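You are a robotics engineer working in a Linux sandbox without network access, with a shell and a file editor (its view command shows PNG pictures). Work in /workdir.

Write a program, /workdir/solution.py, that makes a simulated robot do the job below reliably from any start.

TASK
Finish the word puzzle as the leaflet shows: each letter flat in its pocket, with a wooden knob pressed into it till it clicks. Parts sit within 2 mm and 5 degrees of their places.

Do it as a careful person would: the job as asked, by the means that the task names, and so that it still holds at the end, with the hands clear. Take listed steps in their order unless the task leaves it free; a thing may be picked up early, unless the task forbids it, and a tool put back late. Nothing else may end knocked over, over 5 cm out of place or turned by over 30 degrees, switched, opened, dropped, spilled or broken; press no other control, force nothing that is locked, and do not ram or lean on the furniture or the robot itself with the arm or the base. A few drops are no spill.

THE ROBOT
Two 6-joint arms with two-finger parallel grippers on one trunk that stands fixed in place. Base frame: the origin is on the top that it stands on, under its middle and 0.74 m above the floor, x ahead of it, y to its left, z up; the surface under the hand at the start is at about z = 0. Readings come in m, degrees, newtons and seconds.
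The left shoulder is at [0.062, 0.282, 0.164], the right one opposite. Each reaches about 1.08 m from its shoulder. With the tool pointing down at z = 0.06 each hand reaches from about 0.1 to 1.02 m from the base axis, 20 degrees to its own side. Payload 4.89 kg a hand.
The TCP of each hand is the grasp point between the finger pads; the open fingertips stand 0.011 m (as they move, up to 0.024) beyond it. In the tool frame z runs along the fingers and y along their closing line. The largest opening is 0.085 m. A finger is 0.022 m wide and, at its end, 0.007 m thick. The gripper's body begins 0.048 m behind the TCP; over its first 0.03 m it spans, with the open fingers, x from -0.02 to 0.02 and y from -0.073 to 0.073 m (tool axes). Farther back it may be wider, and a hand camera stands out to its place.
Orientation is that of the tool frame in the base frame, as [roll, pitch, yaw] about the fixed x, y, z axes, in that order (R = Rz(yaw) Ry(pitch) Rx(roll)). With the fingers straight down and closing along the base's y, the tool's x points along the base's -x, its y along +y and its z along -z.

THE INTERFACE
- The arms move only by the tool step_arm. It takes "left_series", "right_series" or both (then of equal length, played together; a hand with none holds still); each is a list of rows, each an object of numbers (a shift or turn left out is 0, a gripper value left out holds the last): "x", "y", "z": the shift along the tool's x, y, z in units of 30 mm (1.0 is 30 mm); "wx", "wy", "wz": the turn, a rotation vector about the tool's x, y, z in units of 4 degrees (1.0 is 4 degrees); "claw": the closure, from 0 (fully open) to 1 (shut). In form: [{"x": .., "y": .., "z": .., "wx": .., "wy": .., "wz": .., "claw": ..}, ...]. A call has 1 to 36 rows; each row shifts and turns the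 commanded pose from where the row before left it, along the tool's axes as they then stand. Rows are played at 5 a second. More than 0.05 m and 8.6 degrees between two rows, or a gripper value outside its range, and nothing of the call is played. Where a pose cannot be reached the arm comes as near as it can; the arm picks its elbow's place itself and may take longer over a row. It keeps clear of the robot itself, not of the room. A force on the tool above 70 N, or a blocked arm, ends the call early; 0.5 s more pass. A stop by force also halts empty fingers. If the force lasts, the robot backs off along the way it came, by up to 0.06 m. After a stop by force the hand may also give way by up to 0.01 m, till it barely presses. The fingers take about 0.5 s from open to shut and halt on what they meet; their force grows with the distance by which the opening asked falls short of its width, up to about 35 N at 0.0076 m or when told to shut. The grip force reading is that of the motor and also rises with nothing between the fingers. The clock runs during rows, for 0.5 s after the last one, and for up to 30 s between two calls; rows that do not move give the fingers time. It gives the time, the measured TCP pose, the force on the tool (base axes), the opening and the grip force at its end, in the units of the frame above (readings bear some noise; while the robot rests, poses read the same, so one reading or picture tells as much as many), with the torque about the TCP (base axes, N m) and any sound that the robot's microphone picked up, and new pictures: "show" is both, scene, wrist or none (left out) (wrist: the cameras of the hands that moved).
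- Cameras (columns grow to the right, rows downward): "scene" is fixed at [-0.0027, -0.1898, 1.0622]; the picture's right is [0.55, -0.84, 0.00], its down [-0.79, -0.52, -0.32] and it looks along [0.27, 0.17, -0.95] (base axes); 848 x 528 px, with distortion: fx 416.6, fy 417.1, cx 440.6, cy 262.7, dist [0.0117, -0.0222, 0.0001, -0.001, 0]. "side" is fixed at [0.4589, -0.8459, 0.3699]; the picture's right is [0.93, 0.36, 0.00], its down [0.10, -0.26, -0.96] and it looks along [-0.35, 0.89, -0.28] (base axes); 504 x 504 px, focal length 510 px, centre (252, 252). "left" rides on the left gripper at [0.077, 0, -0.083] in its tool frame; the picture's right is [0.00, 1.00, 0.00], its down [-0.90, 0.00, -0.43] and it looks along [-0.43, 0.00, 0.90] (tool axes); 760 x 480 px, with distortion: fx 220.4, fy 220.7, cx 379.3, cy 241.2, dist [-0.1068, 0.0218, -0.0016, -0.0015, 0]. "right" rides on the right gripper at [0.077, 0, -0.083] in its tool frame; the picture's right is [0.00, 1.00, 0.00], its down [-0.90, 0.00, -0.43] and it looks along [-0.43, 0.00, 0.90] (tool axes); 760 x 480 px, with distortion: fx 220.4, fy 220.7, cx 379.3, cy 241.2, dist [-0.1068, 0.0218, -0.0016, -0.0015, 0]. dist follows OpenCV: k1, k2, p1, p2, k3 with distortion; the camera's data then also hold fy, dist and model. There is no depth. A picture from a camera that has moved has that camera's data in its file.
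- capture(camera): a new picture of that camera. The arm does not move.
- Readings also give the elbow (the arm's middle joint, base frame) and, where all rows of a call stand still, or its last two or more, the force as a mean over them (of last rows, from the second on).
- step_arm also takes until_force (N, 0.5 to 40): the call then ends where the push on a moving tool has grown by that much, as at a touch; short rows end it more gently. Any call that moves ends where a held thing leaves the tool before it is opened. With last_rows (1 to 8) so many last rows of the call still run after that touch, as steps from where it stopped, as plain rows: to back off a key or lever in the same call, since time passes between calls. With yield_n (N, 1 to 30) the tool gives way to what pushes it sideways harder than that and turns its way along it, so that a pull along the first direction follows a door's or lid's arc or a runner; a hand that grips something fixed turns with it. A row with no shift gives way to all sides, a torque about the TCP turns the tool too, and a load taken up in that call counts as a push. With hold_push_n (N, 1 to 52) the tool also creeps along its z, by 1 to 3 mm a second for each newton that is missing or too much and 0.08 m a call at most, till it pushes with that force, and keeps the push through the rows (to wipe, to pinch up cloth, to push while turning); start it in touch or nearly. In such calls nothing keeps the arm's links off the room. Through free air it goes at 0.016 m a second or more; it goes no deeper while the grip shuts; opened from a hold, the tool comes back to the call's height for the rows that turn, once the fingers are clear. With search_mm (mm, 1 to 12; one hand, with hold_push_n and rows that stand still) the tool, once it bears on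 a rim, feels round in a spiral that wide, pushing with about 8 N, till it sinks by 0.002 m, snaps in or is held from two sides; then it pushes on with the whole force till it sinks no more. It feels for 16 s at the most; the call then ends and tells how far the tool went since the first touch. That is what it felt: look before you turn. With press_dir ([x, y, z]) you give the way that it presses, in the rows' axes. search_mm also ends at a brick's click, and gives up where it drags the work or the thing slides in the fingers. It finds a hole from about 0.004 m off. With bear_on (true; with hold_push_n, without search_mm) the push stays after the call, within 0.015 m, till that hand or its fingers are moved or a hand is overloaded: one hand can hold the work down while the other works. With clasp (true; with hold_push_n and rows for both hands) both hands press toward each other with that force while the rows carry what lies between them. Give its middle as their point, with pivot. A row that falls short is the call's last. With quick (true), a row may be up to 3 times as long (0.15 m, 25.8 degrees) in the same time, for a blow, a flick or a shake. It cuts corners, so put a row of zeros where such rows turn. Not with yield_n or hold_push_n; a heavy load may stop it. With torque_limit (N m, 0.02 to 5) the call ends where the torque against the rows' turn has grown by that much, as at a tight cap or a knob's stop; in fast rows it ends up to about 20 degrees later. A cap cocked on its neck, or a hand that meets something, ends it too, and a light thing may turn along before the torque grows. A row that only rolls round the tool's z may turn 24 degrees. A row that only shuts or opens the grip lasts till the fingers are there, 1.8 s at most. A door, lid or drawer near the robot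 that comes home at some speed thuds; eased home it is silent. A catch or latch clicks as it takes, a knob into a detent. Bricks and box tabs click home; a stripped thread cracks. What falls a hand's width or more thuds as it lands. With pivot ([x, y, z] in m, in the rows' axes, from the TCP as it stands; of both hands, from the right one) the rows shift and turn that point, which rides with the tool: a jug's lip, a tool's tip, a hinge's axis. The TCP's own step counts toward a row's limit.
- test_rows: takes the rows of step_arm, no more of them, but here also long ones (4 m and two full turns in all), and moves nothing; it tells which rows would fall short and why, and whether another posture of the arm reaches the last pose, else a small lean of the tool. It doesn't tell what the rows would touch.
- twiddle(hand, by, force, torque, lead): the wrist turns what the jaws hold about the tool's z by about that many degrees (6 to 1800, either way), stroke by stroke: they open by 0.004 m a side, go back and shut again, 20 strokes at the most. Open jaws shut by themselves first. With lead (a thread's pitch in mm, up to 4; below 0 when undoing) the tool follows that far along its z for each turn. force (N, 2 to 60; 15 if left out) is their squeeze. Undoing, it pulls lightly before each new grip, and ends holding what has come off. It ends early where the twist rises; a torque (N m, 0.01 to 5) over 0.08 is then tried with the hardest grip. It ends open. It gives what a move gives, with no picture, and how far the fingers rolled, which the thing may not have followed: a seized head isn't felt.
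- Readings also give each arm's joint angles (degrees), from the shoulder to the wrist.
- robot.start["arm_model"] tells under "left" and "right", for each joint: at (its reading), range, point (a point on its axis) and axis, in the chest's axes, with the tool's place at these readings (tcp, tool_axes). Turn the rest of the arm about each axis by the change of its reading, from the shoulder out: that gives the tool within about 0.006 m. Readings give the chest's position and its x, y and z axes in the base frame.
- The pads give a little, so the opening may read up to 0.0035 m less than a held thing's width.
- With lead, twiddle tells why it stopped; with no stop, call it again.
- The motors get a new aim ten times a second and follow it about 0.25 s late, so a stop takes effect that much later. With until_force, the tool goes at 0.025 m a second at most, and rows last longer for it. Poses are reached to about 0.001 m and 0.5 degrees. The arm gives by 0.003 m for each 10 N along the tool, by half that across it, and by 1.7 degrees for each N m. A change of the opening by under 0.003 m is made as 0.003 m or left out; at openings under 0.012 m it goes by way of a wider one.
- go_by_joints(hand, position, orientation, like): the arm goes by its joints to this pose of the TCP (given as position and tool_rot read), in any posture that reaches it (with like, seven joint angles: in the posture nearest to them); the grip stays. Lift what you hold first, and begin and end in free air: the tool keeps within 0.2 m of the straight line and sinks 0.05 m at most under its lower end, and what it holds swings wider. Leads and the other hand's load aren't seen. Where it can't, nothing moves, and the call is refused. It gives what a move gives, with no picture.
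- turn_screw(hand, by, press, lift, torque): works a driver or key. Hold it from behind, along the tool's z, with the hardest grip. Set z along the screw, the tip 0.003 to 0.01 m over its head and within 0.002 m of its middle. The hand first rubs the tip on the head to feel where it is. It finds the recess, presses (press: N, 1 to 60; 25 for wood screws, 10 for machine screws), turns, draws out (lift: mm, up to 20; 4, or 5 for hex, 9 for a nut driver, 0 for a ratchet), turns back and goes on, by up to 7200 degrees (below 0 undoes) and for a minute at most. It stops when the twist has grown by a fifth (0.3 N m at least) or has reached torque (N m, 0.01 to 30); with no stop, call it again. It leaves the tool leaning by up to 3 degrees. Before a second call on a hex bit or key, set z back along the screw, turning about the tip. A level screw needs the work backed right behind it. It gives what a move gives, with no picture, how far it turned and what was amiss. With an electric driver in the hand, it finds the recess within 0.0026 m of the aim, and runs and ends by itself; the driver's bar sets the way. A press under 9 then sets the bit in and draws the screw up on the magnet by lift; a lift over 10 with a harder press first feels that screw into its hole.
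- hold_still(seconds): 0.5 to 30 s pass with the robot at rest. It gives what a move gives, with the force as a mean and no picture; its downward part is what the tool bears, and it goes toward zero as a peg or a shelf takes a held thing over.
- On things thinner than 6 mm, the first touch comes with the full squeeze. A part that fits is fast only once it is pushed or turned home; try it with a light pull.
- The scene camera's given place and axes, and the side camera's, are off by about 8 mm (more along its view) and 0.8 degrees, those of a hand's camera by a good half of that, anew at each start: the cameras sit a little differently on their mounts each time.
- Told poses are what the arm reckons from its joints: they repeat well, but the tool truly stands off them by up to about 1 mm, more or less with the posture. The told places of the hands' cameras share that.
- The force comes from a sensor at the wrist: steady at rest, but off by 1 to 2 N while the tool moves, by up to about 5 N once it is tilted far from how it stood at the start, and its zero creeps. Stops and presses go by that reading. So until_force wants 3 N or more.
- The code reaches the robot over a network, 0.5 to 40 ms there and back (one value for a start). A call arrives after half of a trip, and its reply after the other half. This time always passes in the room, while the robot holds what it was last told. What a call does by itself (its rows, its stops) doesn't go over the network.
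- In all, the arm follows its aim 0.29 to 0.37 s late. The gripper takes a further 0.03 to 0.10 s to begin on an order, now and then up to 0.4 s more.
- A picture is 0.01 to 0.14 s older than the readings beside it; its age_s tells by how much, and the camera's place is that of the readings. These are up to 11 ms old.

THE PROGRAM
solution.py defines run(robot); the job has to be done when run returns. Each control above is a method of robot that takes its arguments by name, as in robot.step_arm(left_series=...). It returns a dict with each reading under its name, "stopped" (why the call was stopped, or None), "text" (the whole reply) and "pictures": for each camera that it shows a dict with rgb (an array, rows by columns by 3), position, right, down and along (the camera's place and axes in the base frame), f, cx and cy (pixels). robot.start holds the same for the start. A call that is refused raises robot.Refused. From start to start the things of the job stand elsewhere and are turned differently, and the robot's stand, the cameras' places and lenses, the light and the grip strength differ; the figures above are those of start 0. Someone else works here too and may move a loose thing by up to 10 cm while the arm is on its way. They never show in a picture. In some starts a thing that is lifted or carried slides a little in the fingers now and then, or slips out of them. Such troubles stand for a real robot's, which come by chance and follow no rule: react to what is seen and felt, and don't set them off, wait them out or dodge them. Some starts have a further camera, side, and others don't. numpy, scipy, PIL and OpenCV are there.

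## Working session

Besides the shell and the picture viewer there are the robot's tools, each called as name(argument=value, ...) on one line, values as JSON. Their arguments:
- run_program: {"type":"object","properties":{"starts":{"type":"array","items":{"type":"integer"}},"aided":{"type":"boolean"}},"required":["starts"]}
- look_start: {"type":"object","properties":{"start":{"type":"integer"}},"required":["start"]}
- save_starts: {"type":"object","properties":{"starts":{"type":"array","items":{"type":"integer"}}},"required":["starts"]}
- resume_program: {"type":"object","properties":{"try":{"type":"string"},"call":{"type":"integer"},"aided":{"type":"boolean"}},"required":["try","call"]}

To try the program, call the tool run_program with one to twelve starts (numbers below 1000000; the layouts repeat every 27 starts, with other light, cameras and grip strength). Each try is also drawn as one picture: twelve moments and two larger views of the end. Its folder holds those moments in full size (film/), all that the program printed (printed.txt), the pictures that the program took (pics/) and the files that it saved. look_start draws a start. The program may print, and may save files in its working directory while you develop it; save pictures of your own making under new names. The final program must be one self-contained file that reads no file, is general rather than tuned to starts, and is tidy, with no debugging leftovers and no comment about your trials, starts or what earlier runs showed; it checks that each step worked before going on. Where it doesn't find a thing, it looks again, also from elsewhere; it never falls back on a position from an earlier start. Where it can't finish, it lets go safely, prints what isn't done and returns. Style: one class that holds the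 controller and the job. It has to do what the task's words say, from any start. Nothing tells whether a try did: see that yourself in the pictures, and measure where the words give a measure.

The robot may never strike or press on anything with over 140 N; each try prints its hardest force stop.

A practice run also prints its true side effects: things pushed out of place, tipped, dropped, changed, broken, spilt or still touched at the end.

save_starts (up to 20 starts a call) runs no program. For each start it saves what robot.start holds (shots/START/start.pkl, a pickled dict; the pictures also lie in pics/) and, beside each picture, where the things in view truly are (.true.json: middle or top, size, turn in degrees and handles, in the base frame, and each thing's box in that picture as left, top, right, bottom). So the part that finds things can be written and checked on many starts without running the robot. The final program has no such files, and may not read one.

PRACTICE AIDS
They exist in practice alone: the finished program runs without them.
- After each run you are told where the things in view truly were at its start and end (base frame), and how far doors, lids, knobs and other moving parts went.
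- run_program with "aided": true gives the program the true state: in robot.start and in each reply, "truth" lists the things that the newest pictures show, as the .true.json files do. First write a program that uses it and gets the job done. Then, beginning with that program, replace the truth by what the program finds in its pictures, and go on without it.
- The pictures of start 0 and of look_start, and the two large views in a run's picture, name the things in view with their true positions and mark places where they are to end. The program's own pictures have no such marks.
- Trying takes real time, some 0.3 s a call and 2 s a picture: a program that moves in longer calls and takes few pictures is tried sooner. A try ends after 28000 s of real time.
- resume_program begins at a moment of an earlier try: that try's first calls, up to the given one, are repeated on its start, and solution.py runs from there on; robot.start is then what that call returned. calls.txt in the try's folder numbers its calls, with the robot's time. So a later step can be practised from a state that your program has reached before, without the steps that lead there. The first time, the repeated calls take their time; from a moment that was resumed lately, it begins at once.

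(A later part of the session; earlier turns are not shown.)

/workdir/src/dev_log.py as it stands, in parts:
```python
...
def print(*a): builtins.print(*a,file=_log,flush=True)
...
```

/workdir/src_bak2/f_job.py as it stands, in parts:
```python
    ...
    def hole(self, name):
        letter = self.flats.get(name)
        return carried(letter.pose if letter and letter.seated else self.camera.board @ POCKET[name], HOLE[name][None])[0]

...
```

run_program(starts=[151,152,153,154,155,156,157,158,159,160,161,162])

```text
start 151: the program ran to its end; ended at 711 s after 458 calls; force stops 0; side effects: none; picture: runs/039_start151/film.png
truly, at the start (base frame, m): red letter middle [0.082, 0.095, 0.006], turned -93.0 degrees; yellow letter middle [0.264, 0.405, 0.006], turned -69.0 degrees; green letter middle [0.43, 0.439, 0.006], turned -178.0 degrees; blue letter middle [0.193, -0.13, 0.006], turned 62.0 degrees; wooden knob middle [0.403, 0.502, 0.006], turned 173.0 degrees; wooden knob middle [0.47, 0.285, 0.006], turned 52.0 degrees; wooden knob middle [0.176, 0.241, 0.006], turned 171.0 degrees; wooden knob middle [0.297, 0.031, 0.006], turned 154.0 degrees; leaflet middle [0.62, 0.163, 0.133], turned -89.0 degrees; knob block middle [0.385, 0.21, 0.009], turned -90.0 degrees; white supply box middle [0.35, 0.71, 0.028], turned -87.0 degrees; puzzle board middle [0.265, 0.21, 0.006], turned -90.0 degrees; brown supply box middle [0.36, -0.29, 0.028], turned -94.0 degrees; brown supply box middle [0.62, 0.73, 0.05], turned -85.0 degrees; white supply box middle [0.61, -0.32, 0.05], turned -92.0 degrees
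truly, at the end (base frame, m): red letter middle [0.265, 0.308, 0.011], turned -90.0 degrees; yellow letter middle [0.265, 0.245, 0.011], turned -89.0 degrees; green letter middle [0.265, 0.179, 0.011], turned -90.0 degrees; blue letter middle [0.266, 0.114, 0.011], turned -90.0 degrees; wooden knob middle [0.279, 0.179, 0.024], turned 119.0 degrees; wooden knob middle [0.266, 0.114, 0.024], turned 165.0 degrees; wooden knob middle [0.259, 0.323, 0.024], turned -89.0 degrees; wooden knob middle [0.257, 0.259, 0.024], turned -17.0 degrees; knob block middle [0.385, 0.21, 0.009], turned -90.0 degrees; puzzle board middle [0.266, 0.21, 0.006], turned -90.0 degrees; leaflet middle [0.62, 0.163, 0.133], turned -89.0 degrees
Setback at the A: the grip is not the one planned.
Setback at the A: a part sits badly in the fingers.

start 152: the program ran to its end; ended at 741 s after 510 calls; force stops 0; side effects: none; picture: runs/039_start152/film.png
truly, at the start (base frame, m): red letter middle [0.18, -0.14, 0.006], turned 111.0 degrees; yellow letter middle [0.475, 0.264, 0.006], turned -147.0 degrees; green letter middle [0.262, 0.4, 0.006], turned 179.0 degrees; blue letter middle [0.385, -0.179, 0.006], turned 119.0 degrees; wooden knob middle [0.361, -0.042, 0.006], turned 135.0 degrees; wooden knob middle [0.303, 0.075, 0.018], turned -155.0 degrees; wooden knob middle [0.38, 0.4, 0.007], turned -29.0 degrees; wooden knob middle [0.303, -0.044, 0.007], turned -125.0 degrees; white supply box middle [0.35, 0.61, 0.028], turned -87.0 degrees; leaflet middle [0.627, -0.009, 0.133], turned -95.0 degrees; knob block middle [0.385, 0.11, 0.009], turned -90.0 degrees; brown supply box middle [0.62, 0.63, 0.05], turned -85.0 degrees; puzzle board middle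 [0.265, 0.11, 0.006], turned -90.0 degrees
truly, at the end (base frame, m): red letter middle [0.266, 0.209, 0.011], turned -90.0 degrees; yellow letter middle [0.265, 0.145, 0.011], turned -90.0 degrees; green letter middle [0.265, 0.078, 0.011], turned -90.0 degrees; blue letter middle [0.265, 0.014, 0.011], turned -91.0 degrees; wooden knob middle [0.26, 0.223, 0.024], turned -44.0 degrees; wooden knob middle [0.258, 0.159, 0.024], turned -32.0 degrees; wooden knob middle [0.265, 0.014, 0.024], turned -15.0 degrees; wooden knob middle [0.279, 0.078, 0.024], turned 0.0 degrees; puzzle board middle [0.265, 0.11, 0.006], turned -90.0 degrees; knob block middle [0.385, 0.11, 0.009], turned -90.0 degrees; leaflet middle [0.627, -0.009, 0.133], turned -95.0 degrees
Setback at the P: a part has slipped out.
Setback at the P: the arm did not get where it was going.
Setback at the A: a part has slipped out.

start 153: the program ran to its end; ended at 637 s after 412 calls; force stops 0; side effects: none; picture: runs/039_start153/film.png
truly, at the start (base frame, m): red letter middle [0.35, -0.035, 0.006], turned 6.0 degrees; yellow letter middle [0.184, 0.388, 0.006], turned 90.0 degrees; green letter middle [0.489, 0.337, 0.006], turned -91.0 degrees; blue letter middle [0.476, 0.022, 0.006], turned -112.0 degrees; wooden knob middle [0.39, 0.304, 0.006], turned 168.0 degrees; wooden knob middle [0.289, 0.082, 0.013], turned 119.0 degrees; wooden knob middle [0.422, 0.158, 0.006], turned 52.0 degrees; wooden knob middle [0.212, -0.089, 0.006], turned -51.0 degrees; leaflet middle [0.665, 0.116, 0.133], turned -90.0 degrees; knob block middle [0.385, 0.16, 0.009], turned -90.0 degrees; white supply box middle [0.35, 0.66, 0.028], turned -87.0 degrees; brown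 supply box middle [0.62, 0.68, 0.05], turned -85.0 degrees; puzzle board middle [0.265, 0.16, 0.006], turned -90.0 degrees
truly, at the end (base frame, m): red letter middle [0.265, 0.258, 0.011], turned -90.0 degrees; yellow letter middle [0.265, 0.195, 0.011], turned -90.0 degrees; green letter middle [0.267, 0.129, 0.011], turned -90.0 degrees; blue letter middle [0.267, 0.065, 0.011], turned -89.0 degrees; wooden knob middle [0.257, 0.209, 0.024], turned 164.0 degrees; wooden knob middle [0.281, 0.129, 0.024], turned -14.0 degrees; wooden knob middle [0.259, 0.273, 0.024], turned 167.0 degrees; wooden knob middle [0.267, 0.065, 0.024], turned 47.0 degrees; puzzle board middle [0.266, 0.161, 0.006], turned -90.0 degrees; knob block middle [0.385, 0.16, 0.009], turned -90.0 degrees; leaflet middle [0.665, 0.116, 0.133], turned -90.0 degrees
Setback at the L: the grip is not the one planned.

start 154: the program ran to its end; ended at 743 s after 474 calls; force stops 0; side effects: none; picture: runs/039_start154/film.png
truly, at the start (base frame, m): red letter middle [0.322, -0.123, 0.006], turned -91.0 degrees; yellow letter middle [0.302, 0.384, 0.006], turned 136.0 degrees; green letter middle [0.438, 0.303, 0.006], turned 7.0 degrees; blue letter middle [0.103, -0.008, 0.006], turned 26.0 degrees; wooden knob middle [0.486, -0.009, 0.006], turned -27.0 degrees; wooden knob middle [0.279, -0.015, 0.018], turned 153.0 degrees; wooden knob middle [0.378, 0.235, 0.007], turned -34.0 degrees; wooden knob middle [0.396, -0.166, 0.006], turned 13.0 degrees; leaflet middle [0.627, 0.18, 0.133], turned -95.0 degrees; brown supply box middle [0.62, 0.63, 0.05], turned -85.0 degrees; white supply box middle [0.35, 0.61, 0.028], turned -87.0 degrees; knob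 block middle [0.385, 0.11, 0.009], turned -90.0 degrees
truly, at the end (base frame, m): red letter middle [0.265, 0.209, 0.011], turned -91.0 degrees; yellow letter middle [0.265, 0.145, 0.011], turned -90.0 degrees; green letter middle [0.266, 0.079, 0.011], turned -90.0 degrees; blue letter middle [0.265, 0.013, 0.011], turned -90.0 degrees; wooden knob middle [0.265, 0.013, 0.024], turned 118.0 degrees; wooden knob middle [0.257, 0.159, 0.024], turned -31.0 degrees; wooden knob middle [0.28, 0.079, 0.024], turned 28.0 degrees; wooden knob middle [0.259, 0.224, 0.024], turned -46.0 degrees; puzzle board middle [0.265, 0.11, 0.006], turned -90.0 degrees; knob block middle [0.385, 0.11, 0.009], turned -90.0 degrees; leaflet middle [0.627, 0.18, 0.133], turned -95.0 degrees
Setback at the Y: the arm did not get where it was going.
Setback at the Y: a part has slipped out.

start 155: the program ran to its end; ended at 604 s after 392 calls; force stops 0; side effects: none; picture: runs/039_start155/film.png
truly, at the start (base frame, m): red letter middle [0.425, -0.033, 0.006], turned 99.0 degrees; yellow letter middle [0.054, 0.281, 0.006], turned -3.0 degrees; green letter middle [0.298, 0.308, 0.006], turned -164.0 degrees; blue letter middle [0.215, -0.204, 0.006], turned 102.0 degrees; wooden knob middle [0.148, 0.213, 0.006], turned 121.0 degrees; wooden knob middle [0.166, -0.126, 0.006], turned 74.0 degrees; wooden knob middle [0.093, 0.083, 0.007], turned -158.0 degrees; wooden knob middle [0.373, -0.16, 0.006], turned -72.0 degrees; leaflet middle [0.597, 0.048, 0.133], turned -93.0 degrees; knob block middle [0.335, 0.06, 0.009], turned -90.0 degrees; white supply box middle [0.3, 0.56, 0.028], turned -87.0 degrees; brown supply box middle [0.57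, 0.58, 0.05], turned -85.0 degrees; puzzle board middle [0.215, 0.06, 0.006], turned -90.0 degrees
truly, at the end (base frame, m): red letter middle [0.215, 0.159, 0.011], turned -90.0 degrees; yellow letter middle [0.215, 0.095, 0.011], turned -89.0 degrees; green letter middle [0.216, 0.028, 0.011], turned -90.0 degrees; blue letter middle [0.214, -0.036, 0.011], turned -90.0 degrees; wooden knob middle [0.209, 0.174, 0.024], turned -15.0 degrees; wooden knob middle [0.23, 0.028, 0.024], turned -45.0 degrees; wooden knob middle [0.207, 0.109, 0.024], turned 107.0 degrees; wooden knob middle [0.214, -0.036, 0.024], turned -150.0 degrees; puzzle board middle [0.215, 0.06, 0.006], turned -90.0 degrees; knob block middle [0.335, 0.06, 0.009], turned -90.0 degrees; leaflet middle [0.597, 0.048, 0.133], turned -93.0 degrees

start 156: the program ran to its end; ended at 727 s after 491 calls; force stops 0; side effects: none; picture: runs/039_start156/film.png
truly, at the start (base frame, m): red letter middle [0.111, -0.14, 0.006], turned -153.0 degrees; yellow letter middle [0.198, 0.352, 0.006], turned 1.0 degrees; green letter middle [0.276, 0.343, 0.006], turned 158.0 degrees; blue letter middle [0.256, -0.114, 0.006], turned -1.0 degrees; wooden knob middle [0.168, 0.136, 0.006], turned 72.0 degrees; wooden knob middle [0.238, 0.156, 0.014], turned -54.0 degrees; wooden knob middle [0.195, 0.042, 0.006], turned -133.0 degrees; wooden knob middle [0.404, 0.244, 0.006], turned 159.0 degrees; brown supply box middle [0.62, 0.63, 0.05], turned -85.0 degrees; leaflet middle [0.606, 0.16, 0.133], turned -75.0 degrees; white supply box middle [0.35, 0.61, 0.028], turned -87.0 degrees; knob block middle [0.371, 0.216, 0.009], turned -98.0 degrees; puzzle board middle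 [0.265, 0.11, 0.006], turned -90.0 degrees
truly, at the end (base frame, m): red letter middle [0.265, 0.209, 0.011], turned -90.0 degrees; yellow letter middle [0.266, 0.146, 0.011], turned -90.0 degrees; green letter middle [0.265, 0.079, 0.011], turned -90.0 degrees; blue letter middle [0.265, 0.014, 0.011], turned -90.0 degrees; wooden knob middle [0.259, 0.224, 0.024], turned -90.0 degrees; wooden knob middle [0.28, 0.079, 0.024], turned 150.0 degrees; wooden knob middle [0.258, 0.16, 0.024], turned -14.0 degrees; wooden knob middle [0.265, 0.014, 0.024], turned 150.0 degrees; knob block middle [0.371, 0.216, 0.009], turned -98.0 degrees; puzzle board middle [0.265, 0.11, 0.006], turned -90.0 degrees; leaflet middle [0.606, 0.16, 0.133], turned -75.0 degrees
Setback at the L: the fingers came down on something.
Setback at the L: a part is not where it was.

start 157: the program ran to its end; ended at 597 s after 391 calls; force stops 0; side effects: none; picture: runs/039_start157/film.png
truly, at the start (base frame, m): red letter middle [0.103, -0.091, 0.006], turned -41.0 degrees; yellow letter middle [0.271, 0.337, 0.006], turned -142.0 degrees; green letter middle [0.341, 0.189, 0.006], turned 171.0 degrees; blue letter middle [0.353, -0.238, 0.006], turned -169.0 degrees; wooden knob middle [0.103, -0.081, 0.017], turned -115.0 degrees; wooden knob middle [0.391, 0.087, 0.006], turned -73.0 degrees; wooden knob middle [0.281, -0.203, 0.006], turned -25.0 degrees; wooden knob middle [0.191, 0.238, 0.006], turned 73.0 degrees; leaflet middle [0.538, 0.16, 0.133], turned -89.0 degrees; white supply box middle [0.56, -0.47, 0.05], turned -92.0 degrees; brown supply box middle [0.31, -0.44, 0.028], turned -94.0 degrees; brown supply box middle [0.57,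 0.58, 0.05], turned -85.0 degrees
truly, at the end (base frame, m): red letter middle [0.216, 0.157, 0.011], turned -90.0 degrees; yellow letter middle [0.216, 0.094, 0.011], turned -90.0 degrees; green letter middle [0.216, 0.028, 0.011], turned -90.0 degrees; blue letter middle [0.215, -0.036, 0.011], turned -91.0 degrees; wooden knob middle [0.21, 0.172, 0.024], turned -72.0 degrees; wooden knob middle [0.215, -0.036, 0.024], turned 120.0 degrees; wooden knob middle [0.23, 0.028, 0.024], turned -2.0 degrees; wooden knob middle [0.208, 0.108, 0.024], turned 15.0 degrees; puzzle board middle [0.215, 0.06, 0.006], turned -90.0 degrees; knob block middle [0.353, 0.01, 0.009], turned -85.0 degrees; leaflet middle [0.538, 0.16, 0.133], turned -89.0 degrees

start 158: the program ran to its end; ended at 688 s after 452 calls; force stops 0; side effects: none; picture: runs/039_start158/film.png
truly, at the start (base frame, m): red letter middle [0.137, -0.282, 0.006], turned -124.0 degrees; yellow letter middle [0.078, 0.244, 0.006], turned -48.0 degrees; green letter middle [0.261, 0.348, 0.006], turned -42.0 degrees; blue letter middle [0.306, -0.164, 0.006], turned -137.0 degrees; wooden knob middle [0.402, 0.256, 0.006], turned 19.0 degrees; wooden knob middle [0.069, 0.219, 0.017], turned -143.0 degrees; wooden knob middle [0.413, 0.2, 0.006], turned -37.0 degrees; wooden knob middle [0.18, -0.099, 0.006], turned -31.0 degrees; brown supply box middle [0.57, 0.58, 0.05], turned -85.0 degrees; leaflet middle [0.586, 0.107, 0.133], turned -90.0 degrees; white supply box middle [0.3, 0.56, 0.028], turned -87.0 degrees; knob block middle [0.335, 0.06, 0.009], turned -90.0 degrees
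truly, at the end (base frame, m): red letter middle [0.216, 0.16, 0.011], turned -90.0 degrees; yellow letter middle [0.216, 0.096, 0.011], turned -90.0 degrees; green letter middle [0.216, 0.029, 0.011], turned -91.0 degrees; blue letter middle [0.215, -0.035, 0.011], turned -90.0 degrees; wooden knob middle [0.21, 0.175, 0.024], turned 90.0 degrees; wooden knob middle [0.208, 0.11, 0.024], turned 134.0 degrees; wooden knob middle [0.23, 0.029, 0.024], turned 119.0 degrees; wooden knob middle [0.215, -0.035, 0.024], turned 120.0 degrees; puzzle board middle [0.215, 0.061, 0.006], turned -90.0 degrees; knob block middle [0.335, 0.06, 0.009], turned -90.0 degrees; leaflet middle [0.586, 0.107, 0.133], turned -90.0 degrees
Setback at the P: a part sits badly in the fingers.
Setback at the Y: a part is not where it was.

start 159: the program ran to its end; ended at 819 s after 551 calls; force stops 0; side effects: none; picture: runs/039_start159/film.png
truly, at the start (base frame, m): red letter middle [0.043, -0.109, 0.006], turned -1.0 degrees; yellow letter middle [-0.007, 0.164, 0.006], turned 91.0 degrees; green letter middle [0.329, 0.213, 0.006], turned -31.0 degrees; blue letter middle [0.262, -0.147, 0.006], turned -81.0 degrees; wooden knob middle [0.118, -0.131, 0.006], turned -37.0 degrees; wooden knob middle [0.22, 0.216, 0.006], turned 68.0 degrees; wooden knob middle [0.155, 0.259, 0.006], turned 30.0 degrees; wooden knob middle [0.097, 0.144, 0.006], turned -157.0 degrees; brown supply box middle [0.52, 0.58, 0.05], turned -85.0 degrees; leaflet middle [0.55, 0.09, 0.133], turned -94.0 degrees; white supply box middle [0.25, 0.56, 0.028], turned -87.0 degrees; knob block middle [0.285, 0.06, 0.009], turned -90.0 degrees
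truly, at the end (base frame, m): red letter middle [0.164, 0.16, 0.011], turned -90.0 degrees; yellow letter middle [0.165, 0.096, 0.011], turned -89.0 degrees; green letter middle [0.165, 0.029, 0.011], turned -90.0 degrees; blue letter middle [0.166, -0.035, 0.011], turned -90.0 degrees; wooden knob middle [0.166, -0.035, 0.024], turned -165.0 degrees; wooden knob middle [0.158, 0.174, 0.024], turned 74.0 degrees; wooden knob middle [0.179, 0.03, 0.024], turned -33.0 degrees; wooden knob middle [0.157, 0.11, 0.024], turned -105.0 degrees; puzzle board middle [0.165, 0.061, 0.006], turned -90.0 degrees; knob block middle [0.285, 0.06, 0.009], turned -90.0 degrees; leaflet middle [0.55, 0.09, 0.133], turned -94.0 degrees

start 160: the program ran to its end; ended at 721 s after 470 calls; force stops 0; side effects: none; picture: runs/039_start160/film.png
truly, at the start (base frame, m): red letter middle [0.066, -0.163, 0.006], turned 154.0 degrees; yellow letter middle [0.116, 0.262, 0.006], turned 23.0 degrees; green letter middle [0.203, 0.362, 0.006], turned -122.0 degrees; blue letter middle [0.316, -0.108, 0.006], turned 51.0 degrees; wooden knob middle [0.469, -0.022, 0.006], turned -127.0 degrees; wooden knob middle [0.153, 0.119, 0.006], turned 159.0 degrees; wooden knob middle [0.195, 0.016, 0.006], turned -71.0 degrees; wooden knob middle [0.374, 0.301, 0.006], turned -39.0 degrees; leaflet middle [0.632, 0.137, 0.133], turned -91.0 degrees; brown supply box middle [0.62, 0.63, 0.05], turned -85.0 degrees; knob block middle [0.385, 0.11, 0.009], turned -90.0 degrees; white supply box middle [0.35, 0.61, 0.028], turned -87.0 degrees; white supply box middle [0.61, -0.42, 0.05], turned -92.0 degrees; brown supply box middle [0.36, -0.39, 0.028], turned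 -94.0 degrees; puzzle board middle [0.265, 0.11, 0.006], turned -90.0 degrees
truly, at the end (base frame, m): red letter middle [0.266, 0.209, 0.011], turned -91.0 degrees; yellow letter middle [0.266, 0.146, 0.011], turned -90.0 degrees; green letter middle [0.266, 0.078, 0.011], turned -90.0 degrees; blue letter middle [0.265, 0.015, 0.011], turned -90.0 degrees; wooden knob middle [0.28, 0.078, 0.024], turned -15.0 degrees; wooden knob middle [0.26, 0.224, 0.024], turned -90.0 degrees; wooden knob middle [0.258, 0.16, 0.024], turned -105.0 degrees; wooden knob middle [0.265, 0.015, 0.024], turned 45.0 degrees; puzzle board middle [0.266, 0.111, 0.006], turned -90.0 degrees; knob block middle [0.385, 0.11, 0.009], turned -90.0 degrees; leaflet middle [0.632, 0.137, 0.133], turned -91.0 degrees
Setback at the A: the fingers came down on something.
Setback at the A: the fingers came down on something.
Setback at the A: the fingers came down on something.
Setback at the Y: a part sits badly in the fingers.

start 161: the program ran to its end; ended at 755 s after 504 calls; force stops 0; side effects: none; picture: runs/039_start161/film.png
truly, at the start (base frame, m): red letter middle [0.261, -0.213, 0.006], turned -66.0 degrees; yellow letter middle [0.255, 0.283, 0.006], turned 95.0 degrees; green letter middle [0.249, 0.385, 0.006], turned -125.0 degrees; blue letter middle [0.418, -0.093, 0.006], turned -17.0 degrees; wooden knob middle [0.396, -0.221, 0.006], turned -14.0 degrees; wooden knob middle [0.119, 0.287, 0.006], turned 74.0 degrees; wooden knob middle [0.376, 0.202, 0.006], turned 146.0 degrees; wooden knob middle [0.281, -0.034, 0.014], turned -6.0 degrees; leaflet middle [0.584, 0.007, 0.133], turned -90.0 degrees; brown supply box middle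 [0.57, 0.58, 0.05], turned -85.0 degrees; knob block middle [0.335, 0.06, 0.009], turned -90.0 degrees; white supply box middle [0.56, -0.47, 0.05], turned -92.0 degrees
truly, at the end (base frame, m): red letter middle [0.215, 0.159, 0.011], turned -90.0 degrees; yellow letter middle [0.216, 0.095, 0.011], turned -89.0 degrees; green letter middle [0.217, 0.029, 0.011], turned -90.0 degrees; blue letter middle [0.216, -0.035, 0.011], turned -90.0 degrees; wooden knob middle [0.231, 0.029, 0.024], turned -16.0 degrees; wooden knob middle [0.209, 0.174, 0.024], turned 150.0 degrees; wooden knob middle [0.208, 0.109, 0.024], turned -15.0 degrees; wooden knob middle [0.216, -0.035, 0.024], turned 178.0 degrees; puzzle board middle [0.216, 0.061, 0.006], turned -90.0 degrees; knob block middle [0.335, 0.06, 0.009], turned -90.0 degrees; leaflet middle [0.584, 0.007, 0.133], turned -90.0 degrees
Setback at the A: the arm did not get where it was going.

start 162: the program ran to its end; ended at 726 s after 479 calls; force stops 0; side effects: none; picture: runs/039_start162/film.png
truly, at the start (base frame, m): red letter middle [0.056, -0.127, 0.006], turned 134.0 degrees; yellow letter middle [0.122, 0.298, 0.006], turned 174.0 degrees; green letter middle [0.353, 0.335, 0.006], turned -172.0 degrees; blue letter middle [0.395, -0.107, 0.006], turned -153.0 degrees; wooden knob middle [0.253, 0.038, 0.017], turned 72.0 degrees; wooden knob middle [0.11, 0.151, 0.006], turned 54.0 degrees; wooden knob middle [0.325, -0.259, 0.006], turned -73.0 degrees; wooden knob middle [0.193, 0.104, 0.013], turned -26.0 degrees; white supply box middle [0.56, -0.47, 0.05], turned -92.0 degrees; leaflet middle [0.564, 0.132, 0.133], turned -87.0 degrees; brown supply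 box middle [0.57, 0.58, 0.05], turned -85.0 degrees; brown supply box middle [0.31, -0.44, 0.028], turned -94.0 degrees; knob block middle [0.335, 0.06, 0.009], turned -90.0 degrees; white supply box middle [0.3, 0.56, 0.028], turned -87.0 degrees
truly, at the end (base frame, m): red letter middle [0.214, 0.158, 0.011], turned -90.0 degrees; yellow letter middle [0.214, 0.094, 0.011], turned -89.0 degrees; green letter middle [0.214, 0.028, 0.011], turned -90.0 degrees; blue letter middle [0.214, -0.037, 0.011], turned -90.0 degrees; wooden knob middle [0.206, 0.108, 0.024], turned -106.0 degrees; wooden knob middle [0.228, 0.028, 0.024], turned 119.0 degrees; wooden knob middle [0.214, -0.038, 0.024], turned 31.0 degrees; wooden knob middle [0.208, 0.172, 0.024], turned -15.0 degrees; puzzle board middle [0.214, 0.059, 0.006], turned -90.0 degrees; knob block middle [0.335, 0.06, 0.009], turned -90.0 degrees; leaflet middle [0.564, 0.132, 0.133], turned -87.0 degrees
Setback at the P: the arm did not get where it was going.
Setback at the L: the grip is not the one planned.
Setback at the A: a part has slipped out.
```

```bash
cd /workdir && ls runs/039_start152 runs/039_start152/film && tail -3 runs/039_start152/calls.txt | cut -c1-300 && cat runs/039_start152/printed.txt && grep -c -i "snap\|click" runs/039_start*/calls.txt
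```

```text
runs/039_start152:
calls.txt
film
film.png
pics
printed.txt
solution.py

runs/039_start152/film:
00_0s.png
01_26s.png
02_72s.png
03_97s.png
04_128s.png
05_182s.png
06_228s.png
07_316s.png
08_394s.png
09_490s.png
10_676s.png
11_741s.png
508 739.4 s step_arm
509 739.4 s capture
510 740.8 s step_arm
Setback at the P: a part has slipped out.
Setback at the P: the arm did not get where it was going.
Setback at the A: a part has slipped out.
runs/039_start151/calls.txt:0
runs/039_start152/calls.txt:0
runs/039_start153/calls.txt:0
runs/039_start154/calls.txt:0
runs/039_start155/calls.txt:0
runs/039_start156/calls.txt:0
runs/039_start157/calls.txt:0
runs/039_start158/calls.txt:0
runs/039_start159/calls.txt:0
runs/039_start160/calls.txt:0
runs/039_start161/calls.txt:0
runs/039_start162/calls.txt:0
```

View /workdir/runs/039_start152/film.png

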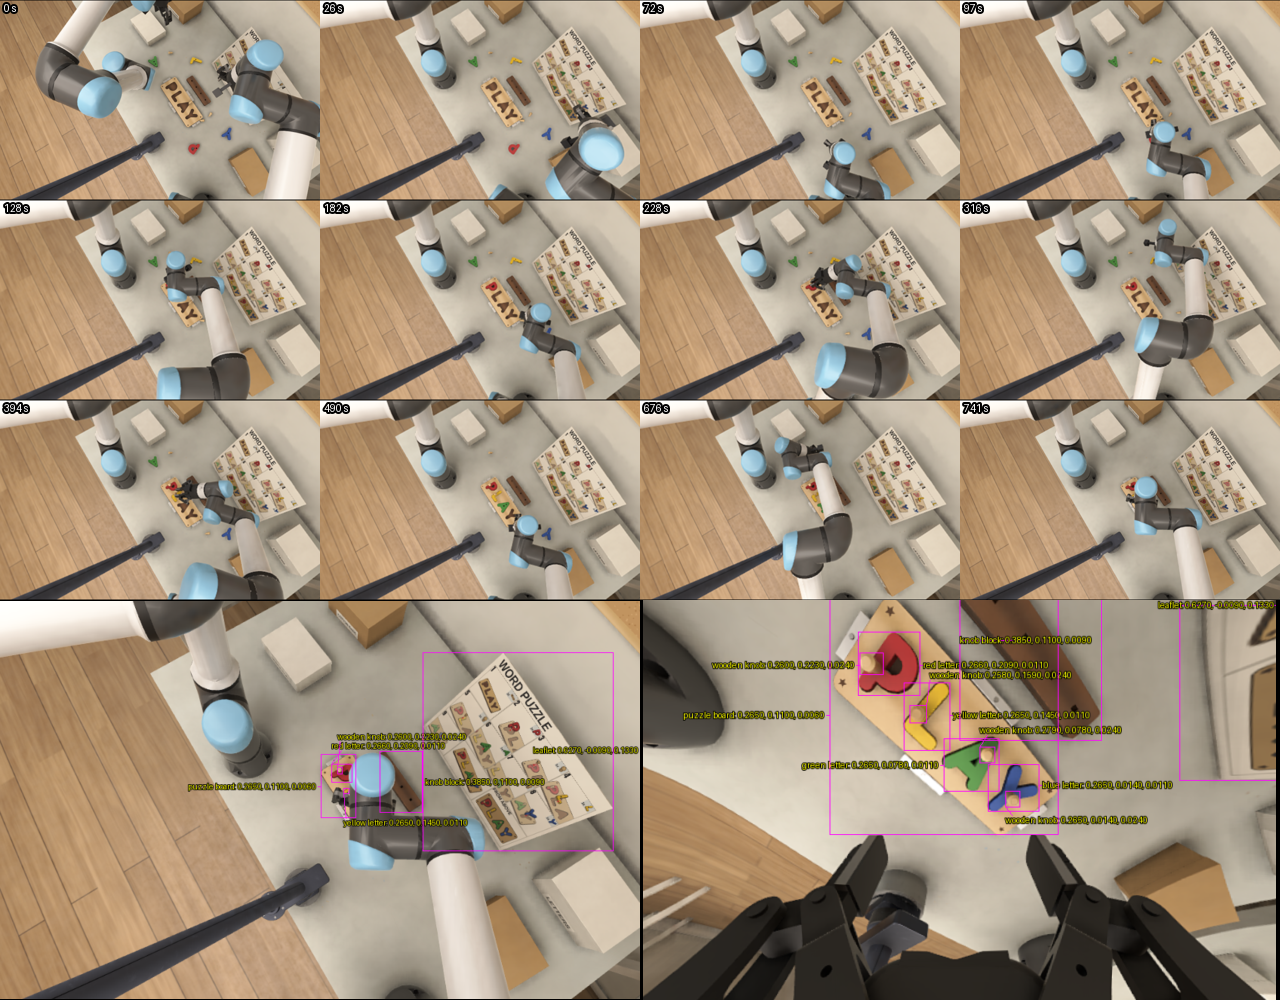

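```bash
cd /workdir && cat > chk.py <<'EOF'
"""end-state check; rows: start, board xy, then P L A Y (x y z yaw), then the 4 knobs (x y z), all in mm"""
import sys, numpy as np
off=np.array([[0,98.6],[0,35],[0,-31.7],[0,-96.1]]); hole=np.array([[-5.9,112.9],[-8,48.85],[14.1,-32.15],[-.15,-96.1]])
for l in sys.stdin:
    v=np.array(l.split(),float)
    if not len(v): continue
    b=v[1:3]; L=v[3:19].reshape(4,4); K=v[19:].reshape(4,3)
    dl=np.linalg.norm(L[:,:2]-b-off,axis=1); dk=np.linalg.norm(K[None,:,:2]-b-hole[:,None],axis=2).min(1)
    print(int(v[0]),'letters off <= %.1f mm, %.0f deg, z'%(dl.max(),abs(L[:,3]+90).max()),set(L[:,2].tolist()),'| knobs off <= %.1f mm, z'%dk.max(),set(K[:,2].tolist()))
EOF
python chk.py <<'EOF'
151 266 210 265 308 11 -90 265 245 11 -89 265 179 11 -90 266 114 11 -90 279 179 24 266 114 24 259 323 24 257 259 24
152 265 110 266 209 11 -90 265 145 11 -90 265 78 11 -90 265 14 11 -91 260 223 24 258 159 24 265 14 24 279 78 24
153 266 161 265 258 11 -90 265 195 11 -90 267 129 11 -90 267 65 11 -89 257 209 24 281 129 24 259 273 24 267 65 24
154 265 110 265 209 11 -91 265 145 11 -90 266 79 11 -90 265 13 11 -90 265 13 24 257 159 24 280 79 24 259 224 24
155 215 60 215 159 11 -90 215 95 11 -89 216 28 11 -90 214 -36 11 -90 209 174 24 230 28 24 207 109 24 214 -36 24
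156 265 110 265 209 11 -90 266 146 11 -90 265 79 11 -90 265 14 11 -90 259 224 24 280 79 24 258 160 24 265 14 24
157 215 60 216 157 11 -90 216 94 11 -90 216 28 11 -90 215 -36 11 -91 210 172 24 215 -36 24 230 28 24 208 108 24
158 215 61 216 160 11 -90 216 96 11 -90 216 29 11 -91 215 -35 11 -90 210 175 24 208 110 24 230 29 24 215 -35 24
159 165 61 164 160 11 -90 165 96 11 -89 165 29 11 -90 166 -35 11 -90 166 -35 24 158 174 24 179 30 24 157 110 24
160 266 111 266 209 11 -91 266 146 11 -90 266 78 11 -90 265 15 11 -90 280 78 24 260 224 24 258 160 24 265 15 24
161 216 61 215 159 11 -90 216 95 11 -89 217 29 11 -90 216 -35 11 -90 231 29 24 209 174 24 208 109 24 216 -35 24
162 214 59 214 158 11 -90 214 94 11 -89 214 28 11 -90 214 -37 11 -90 206 108 24 228 28 24 214 -38 24 208 172 24
EOF
python u52.py | cut -c1-220
```

```text
151 letters off <= 1.2 mm, 1 deg, z {11.0} | knobs off <= 1.6 mm, z {24.0}
152 letters off <= 1.1 mm, 1 deg, z {11.0} | knobs off <= 1.0 mm, z {24.0}
153 letters off <= 1.9 mm, 1 deg, z {11.0} | knobs off <= 1.4 mm, z {24.0}
154 letters off <= 1.2 mm, 1 deg, z {11.0} | knobs off <= 1.5 mm, z {24.0}
155 letters off <= 1.0 mm, 1 deg, z {11.0} | knobs off <= 1.1 mm, z {24.0}
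156 letters off <= 1.4 mm, 0 deg, z {11.0} | knobs off <= 1.5 mm, z {24.0}
157 letters off <= 1.9 mm, 1 deg, z {11.0} | knobs off <= 1.3 mm, z {24.0}
158 letters off <= 1.1 mm, 1 deg, z {11.0} | knobs off <= 1.4 mm, z {24.0}
159 letters off <= 1.1 mm, 1 deg, z {11.0} | knobs off <= 1.2 mm, z {24.0}
160 letters off <= 1.3 mm, 1 deg, z {11.0} | knobs off <= 0.9 mm, z {24.0}
161 letters off <= 1.2 mm, 1 deg, z {11.0} | knobs off <= 1.1 mm, z {24.0}
162 letters off <= 0.7 mm, 1 deg, z {11.0} | knobs off <= 1.2 mm, z {24.0}
247 21
023_start26 False [] [6.4, 3.5] [-0.2 -0.3 -0.4] [-1.4 -0.2  7.1] -46.0 89.4 38 14.5
023_start26 False [] [5.4, 3.3] [ 0.7 -0.8 -1.5] [-1.4  1.   6.7] -31.0 89.4 52 14.5
023_start26 False [] [5.0, 3.6] [-0.2 -0.1 -1.2] [-0.4 -0.2  6.7] -29.0 87.5 52 14.5
023_start49 False [] [5.6, 4.7, 4.6, 3.0] [ 2.1 -0.1 -1.7] [-1.9 -1.   6.8] -32.0 89.2 52 14.5
025_start108 False [] [5.1, 3.9] [ 0.5 -0.1 -2. ] [1.  1.5 7. ] -31.0 89.2 52 14.4
025_start108 False [] [5.1, 3.3] [ 0.3  0.2 -1.8] [ 0.2 -2.1  7.3] -30.0 86.1 52 14.4
025_start108 False [] [5.8, 3.5] [ 0.1  0.  -0.8] [-2.3  1.2  6.9] -32.0 89.9 52 14.4
025_start108 False [] [5.3, 5.1, 3.4] [-1.5 -0.1 -1.5] [-0.9 -1.9  7.3] -31.0 89.3 52 14.4
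025_start108 False [] [5.8, 3.5] [ 0.1  0.1 -0.8] [-1.8  1.8  7. ] -38.0 89.3 45 14.4
025_start110 False [] [6.1, 3.8] [ 0.6 -0.1 -0.3] [1.1 2.7 7.1] -31.0 89.5 52 14.9
025_start110 False [] [5.4, 4.8, 3.6] [-1.5 -0.2 -1.1] [0.5 2.  7. ] -29.0 86.0 52 14.4
025_start110 False [] [5.8, 3.8] [ 0.4 -0.2 -1. ] [-1.4  2.   6.8] -46.0 89.2 38 14.4
025_start112 False [] [6.2, 3.7] [ 0.5 -0.2 -0.6] [-0.3 -0.7  7.7] -39.0 89.9 45 14.4
030_start131 False [] [6.1, 3.9] [-0.  -0.2 -0.4] [-1.4  0.4  6. ] -31.0 89.4 52 14.3
030_start134 False [] [4.9, 4.7, 4.2, 4.8, -0.3] [ -1.1   1.4 -13.5] [ 1.8 -0.9  5.5] -30.0 88.3 52 0.0
030_start137 False [] [7.1, 4.4, 4.0] [-1.6  0.2  1. ] [-0.2 -0.4  6.7] -38.0 88.2 45 14.5
030_start142 False [] [6.3, 3.8] [ 0.8  0.6 -0.1] [1.3 0.6 7.2] -38.0 87.1 45 14.7
030_start142 False [] [5.9, 3.5] [ 0.4 -0.5 -0.8] [0.8 0.7 6.9] -45.0 88.4 38 14.7
038_start146 False [] [4.9, 3.5] [ 0.3 -0.4 -1.7] [-2.2 -0.5  6.6] -38.0 89.2 45 14.9
038_start146 False [] [5.5, 3.5] [ 0.3  0.1 -1.2] [-1.6  0.3  6.9] -38.0 89.6 45 14.4
038_start146 False [] [4.6, 4.7, 3.8] [-1.6 -0.2 -2.1] [-1.4 -1.1  6.5] -28.0 87.5 52 14.9
ok sample
022_start12 True [(37.2, 84.5)] [5.2, 3.5] [ 0.4  0.1 -2. ] [-1.2 -1.1  7. ] -26.0 83.5 52 14.4
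022_start16 True [(37.6, 86.9)] [5.1, 3.4] [ 0.3 -0.2 -1.6] [-0.1  2.   6.5] -30.0 89.9 52 14.3
022_start20 True [(37.7, 88.2)] [6.8, 3.0] [ 0.  -0.2 -0.6] [ 1.2 -2.2  6.7] -31.0 88.5 52 14.5
022_start23 True [(35.8, 88.0)] [5.8, 2.3] [ 0.7 -0.2 -2.4] [-1.1  0.4  6.9] -31.0 89.9 52 14.5
023_start24 True [(37.2, 84.9)] [5.9, 3.5] [ 0.9 -0.2 -1.1] [-3.5 -2.1  7.4] -31.0 89.8 52 14.8
023_start28 True [(37.9, 85.9)] [5.5, 3.5] [-0.5  0.9 -2.6] [ 0.9 -1.   6.7] -30.0 89.0 52 14.4
023_start46 True [(36.7, 84.6)] [6.3, 2.5] [ 0.4  0.  -1.7] [-1.2  3.1  7.2] -38.0 89.6 45 14.7
025_start115 True [(37.1, 84.4)] [6.3, 3.7] [-0.3 -0.1 -0.2] [-0.3 -1.5  6.4] -38.0 89.8 45 14.3
025_start124 True [(38.8, 84.8)] [5.6, 3.6] [ 1.1  0.1 -0.9] [-1.2 -0.8  6.6] -46.0 88.3 38 14.3
030_start128 True [(38.5, 83.3)] [5.8, 3.4] [ 0.2 -0.5 -1. ] [-0.1 -0.3  7.4] -36.0 87.1 45 14.5
030_start131 True [(40.4, 86.3)] [6.9, 5.0, 4.8, 3.9] [1.9 0.  0.2] [-1.8 -0.3  6.7] -44.0 87.8 38 14.3
030_start136 True [(38.0, 84.4)] [5.1, 3.6] [-0.4  0.3 -2.5] [ 0.5 -2.   6.9] -31.0 89.2 52 14.5
038_start138 True [(39.4, 89.7)] [6.0, 3.8] [ 0.5 -0.5 -0.3] [-0.1  2.2  6.8] -38.0 89.0 45 14.3
038_start141 True [(36.4, 88.7)] [5.9, 3.2] [ 0.2  0.9 -2.9] [ 1.5 -1.4  6.1] -38.0 89.5 45 14.3
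038_start146 True [(36.4, 85.6)] [5.4, 4.7, 3.0] [-1.2 -0.2 -2. ] [-1.3 -1.8  6.7] -41.0 79.9 38 14.4
038_start148 True [(37.2, 87.9)] [6.2, 3.5] [ 0.3  0.3 -0.7] [ 0.9 -0.9  7.4] -28.0 85.4 52 14.4
[[36.2   82.125]
 [37.    84.6  ]
 [37.7   86.2  ]
 [38.5   87.475]
 [39.85  89.075]]
```

```bash
cd /workdir && ls runs/039_start151/pics | tail -3 && python - <<'EOF'
import glob, cv2, numpy as np
tiles=[]
for d in sorted(glob.glob('runs/039_start*')):
    im=cv2.imread(d+'/film.png'); f=sorted(glob.glob(d+'/pics/*right.png'))[-1]
    t=cv2.imread(f)[0:330,150:610].copy(); cv2.putText(t,d[-3:],(5,25),0,0.9,(0,0,255),2); tiles.append(t)
cv2.imwrite('/tmp/ends039.png',np.vstack([np.hstack(tiles[i:i+4]) for i in (0,4,8)]))
EOF
```

```text
503_right.png
505_right.json
505_right.png
```

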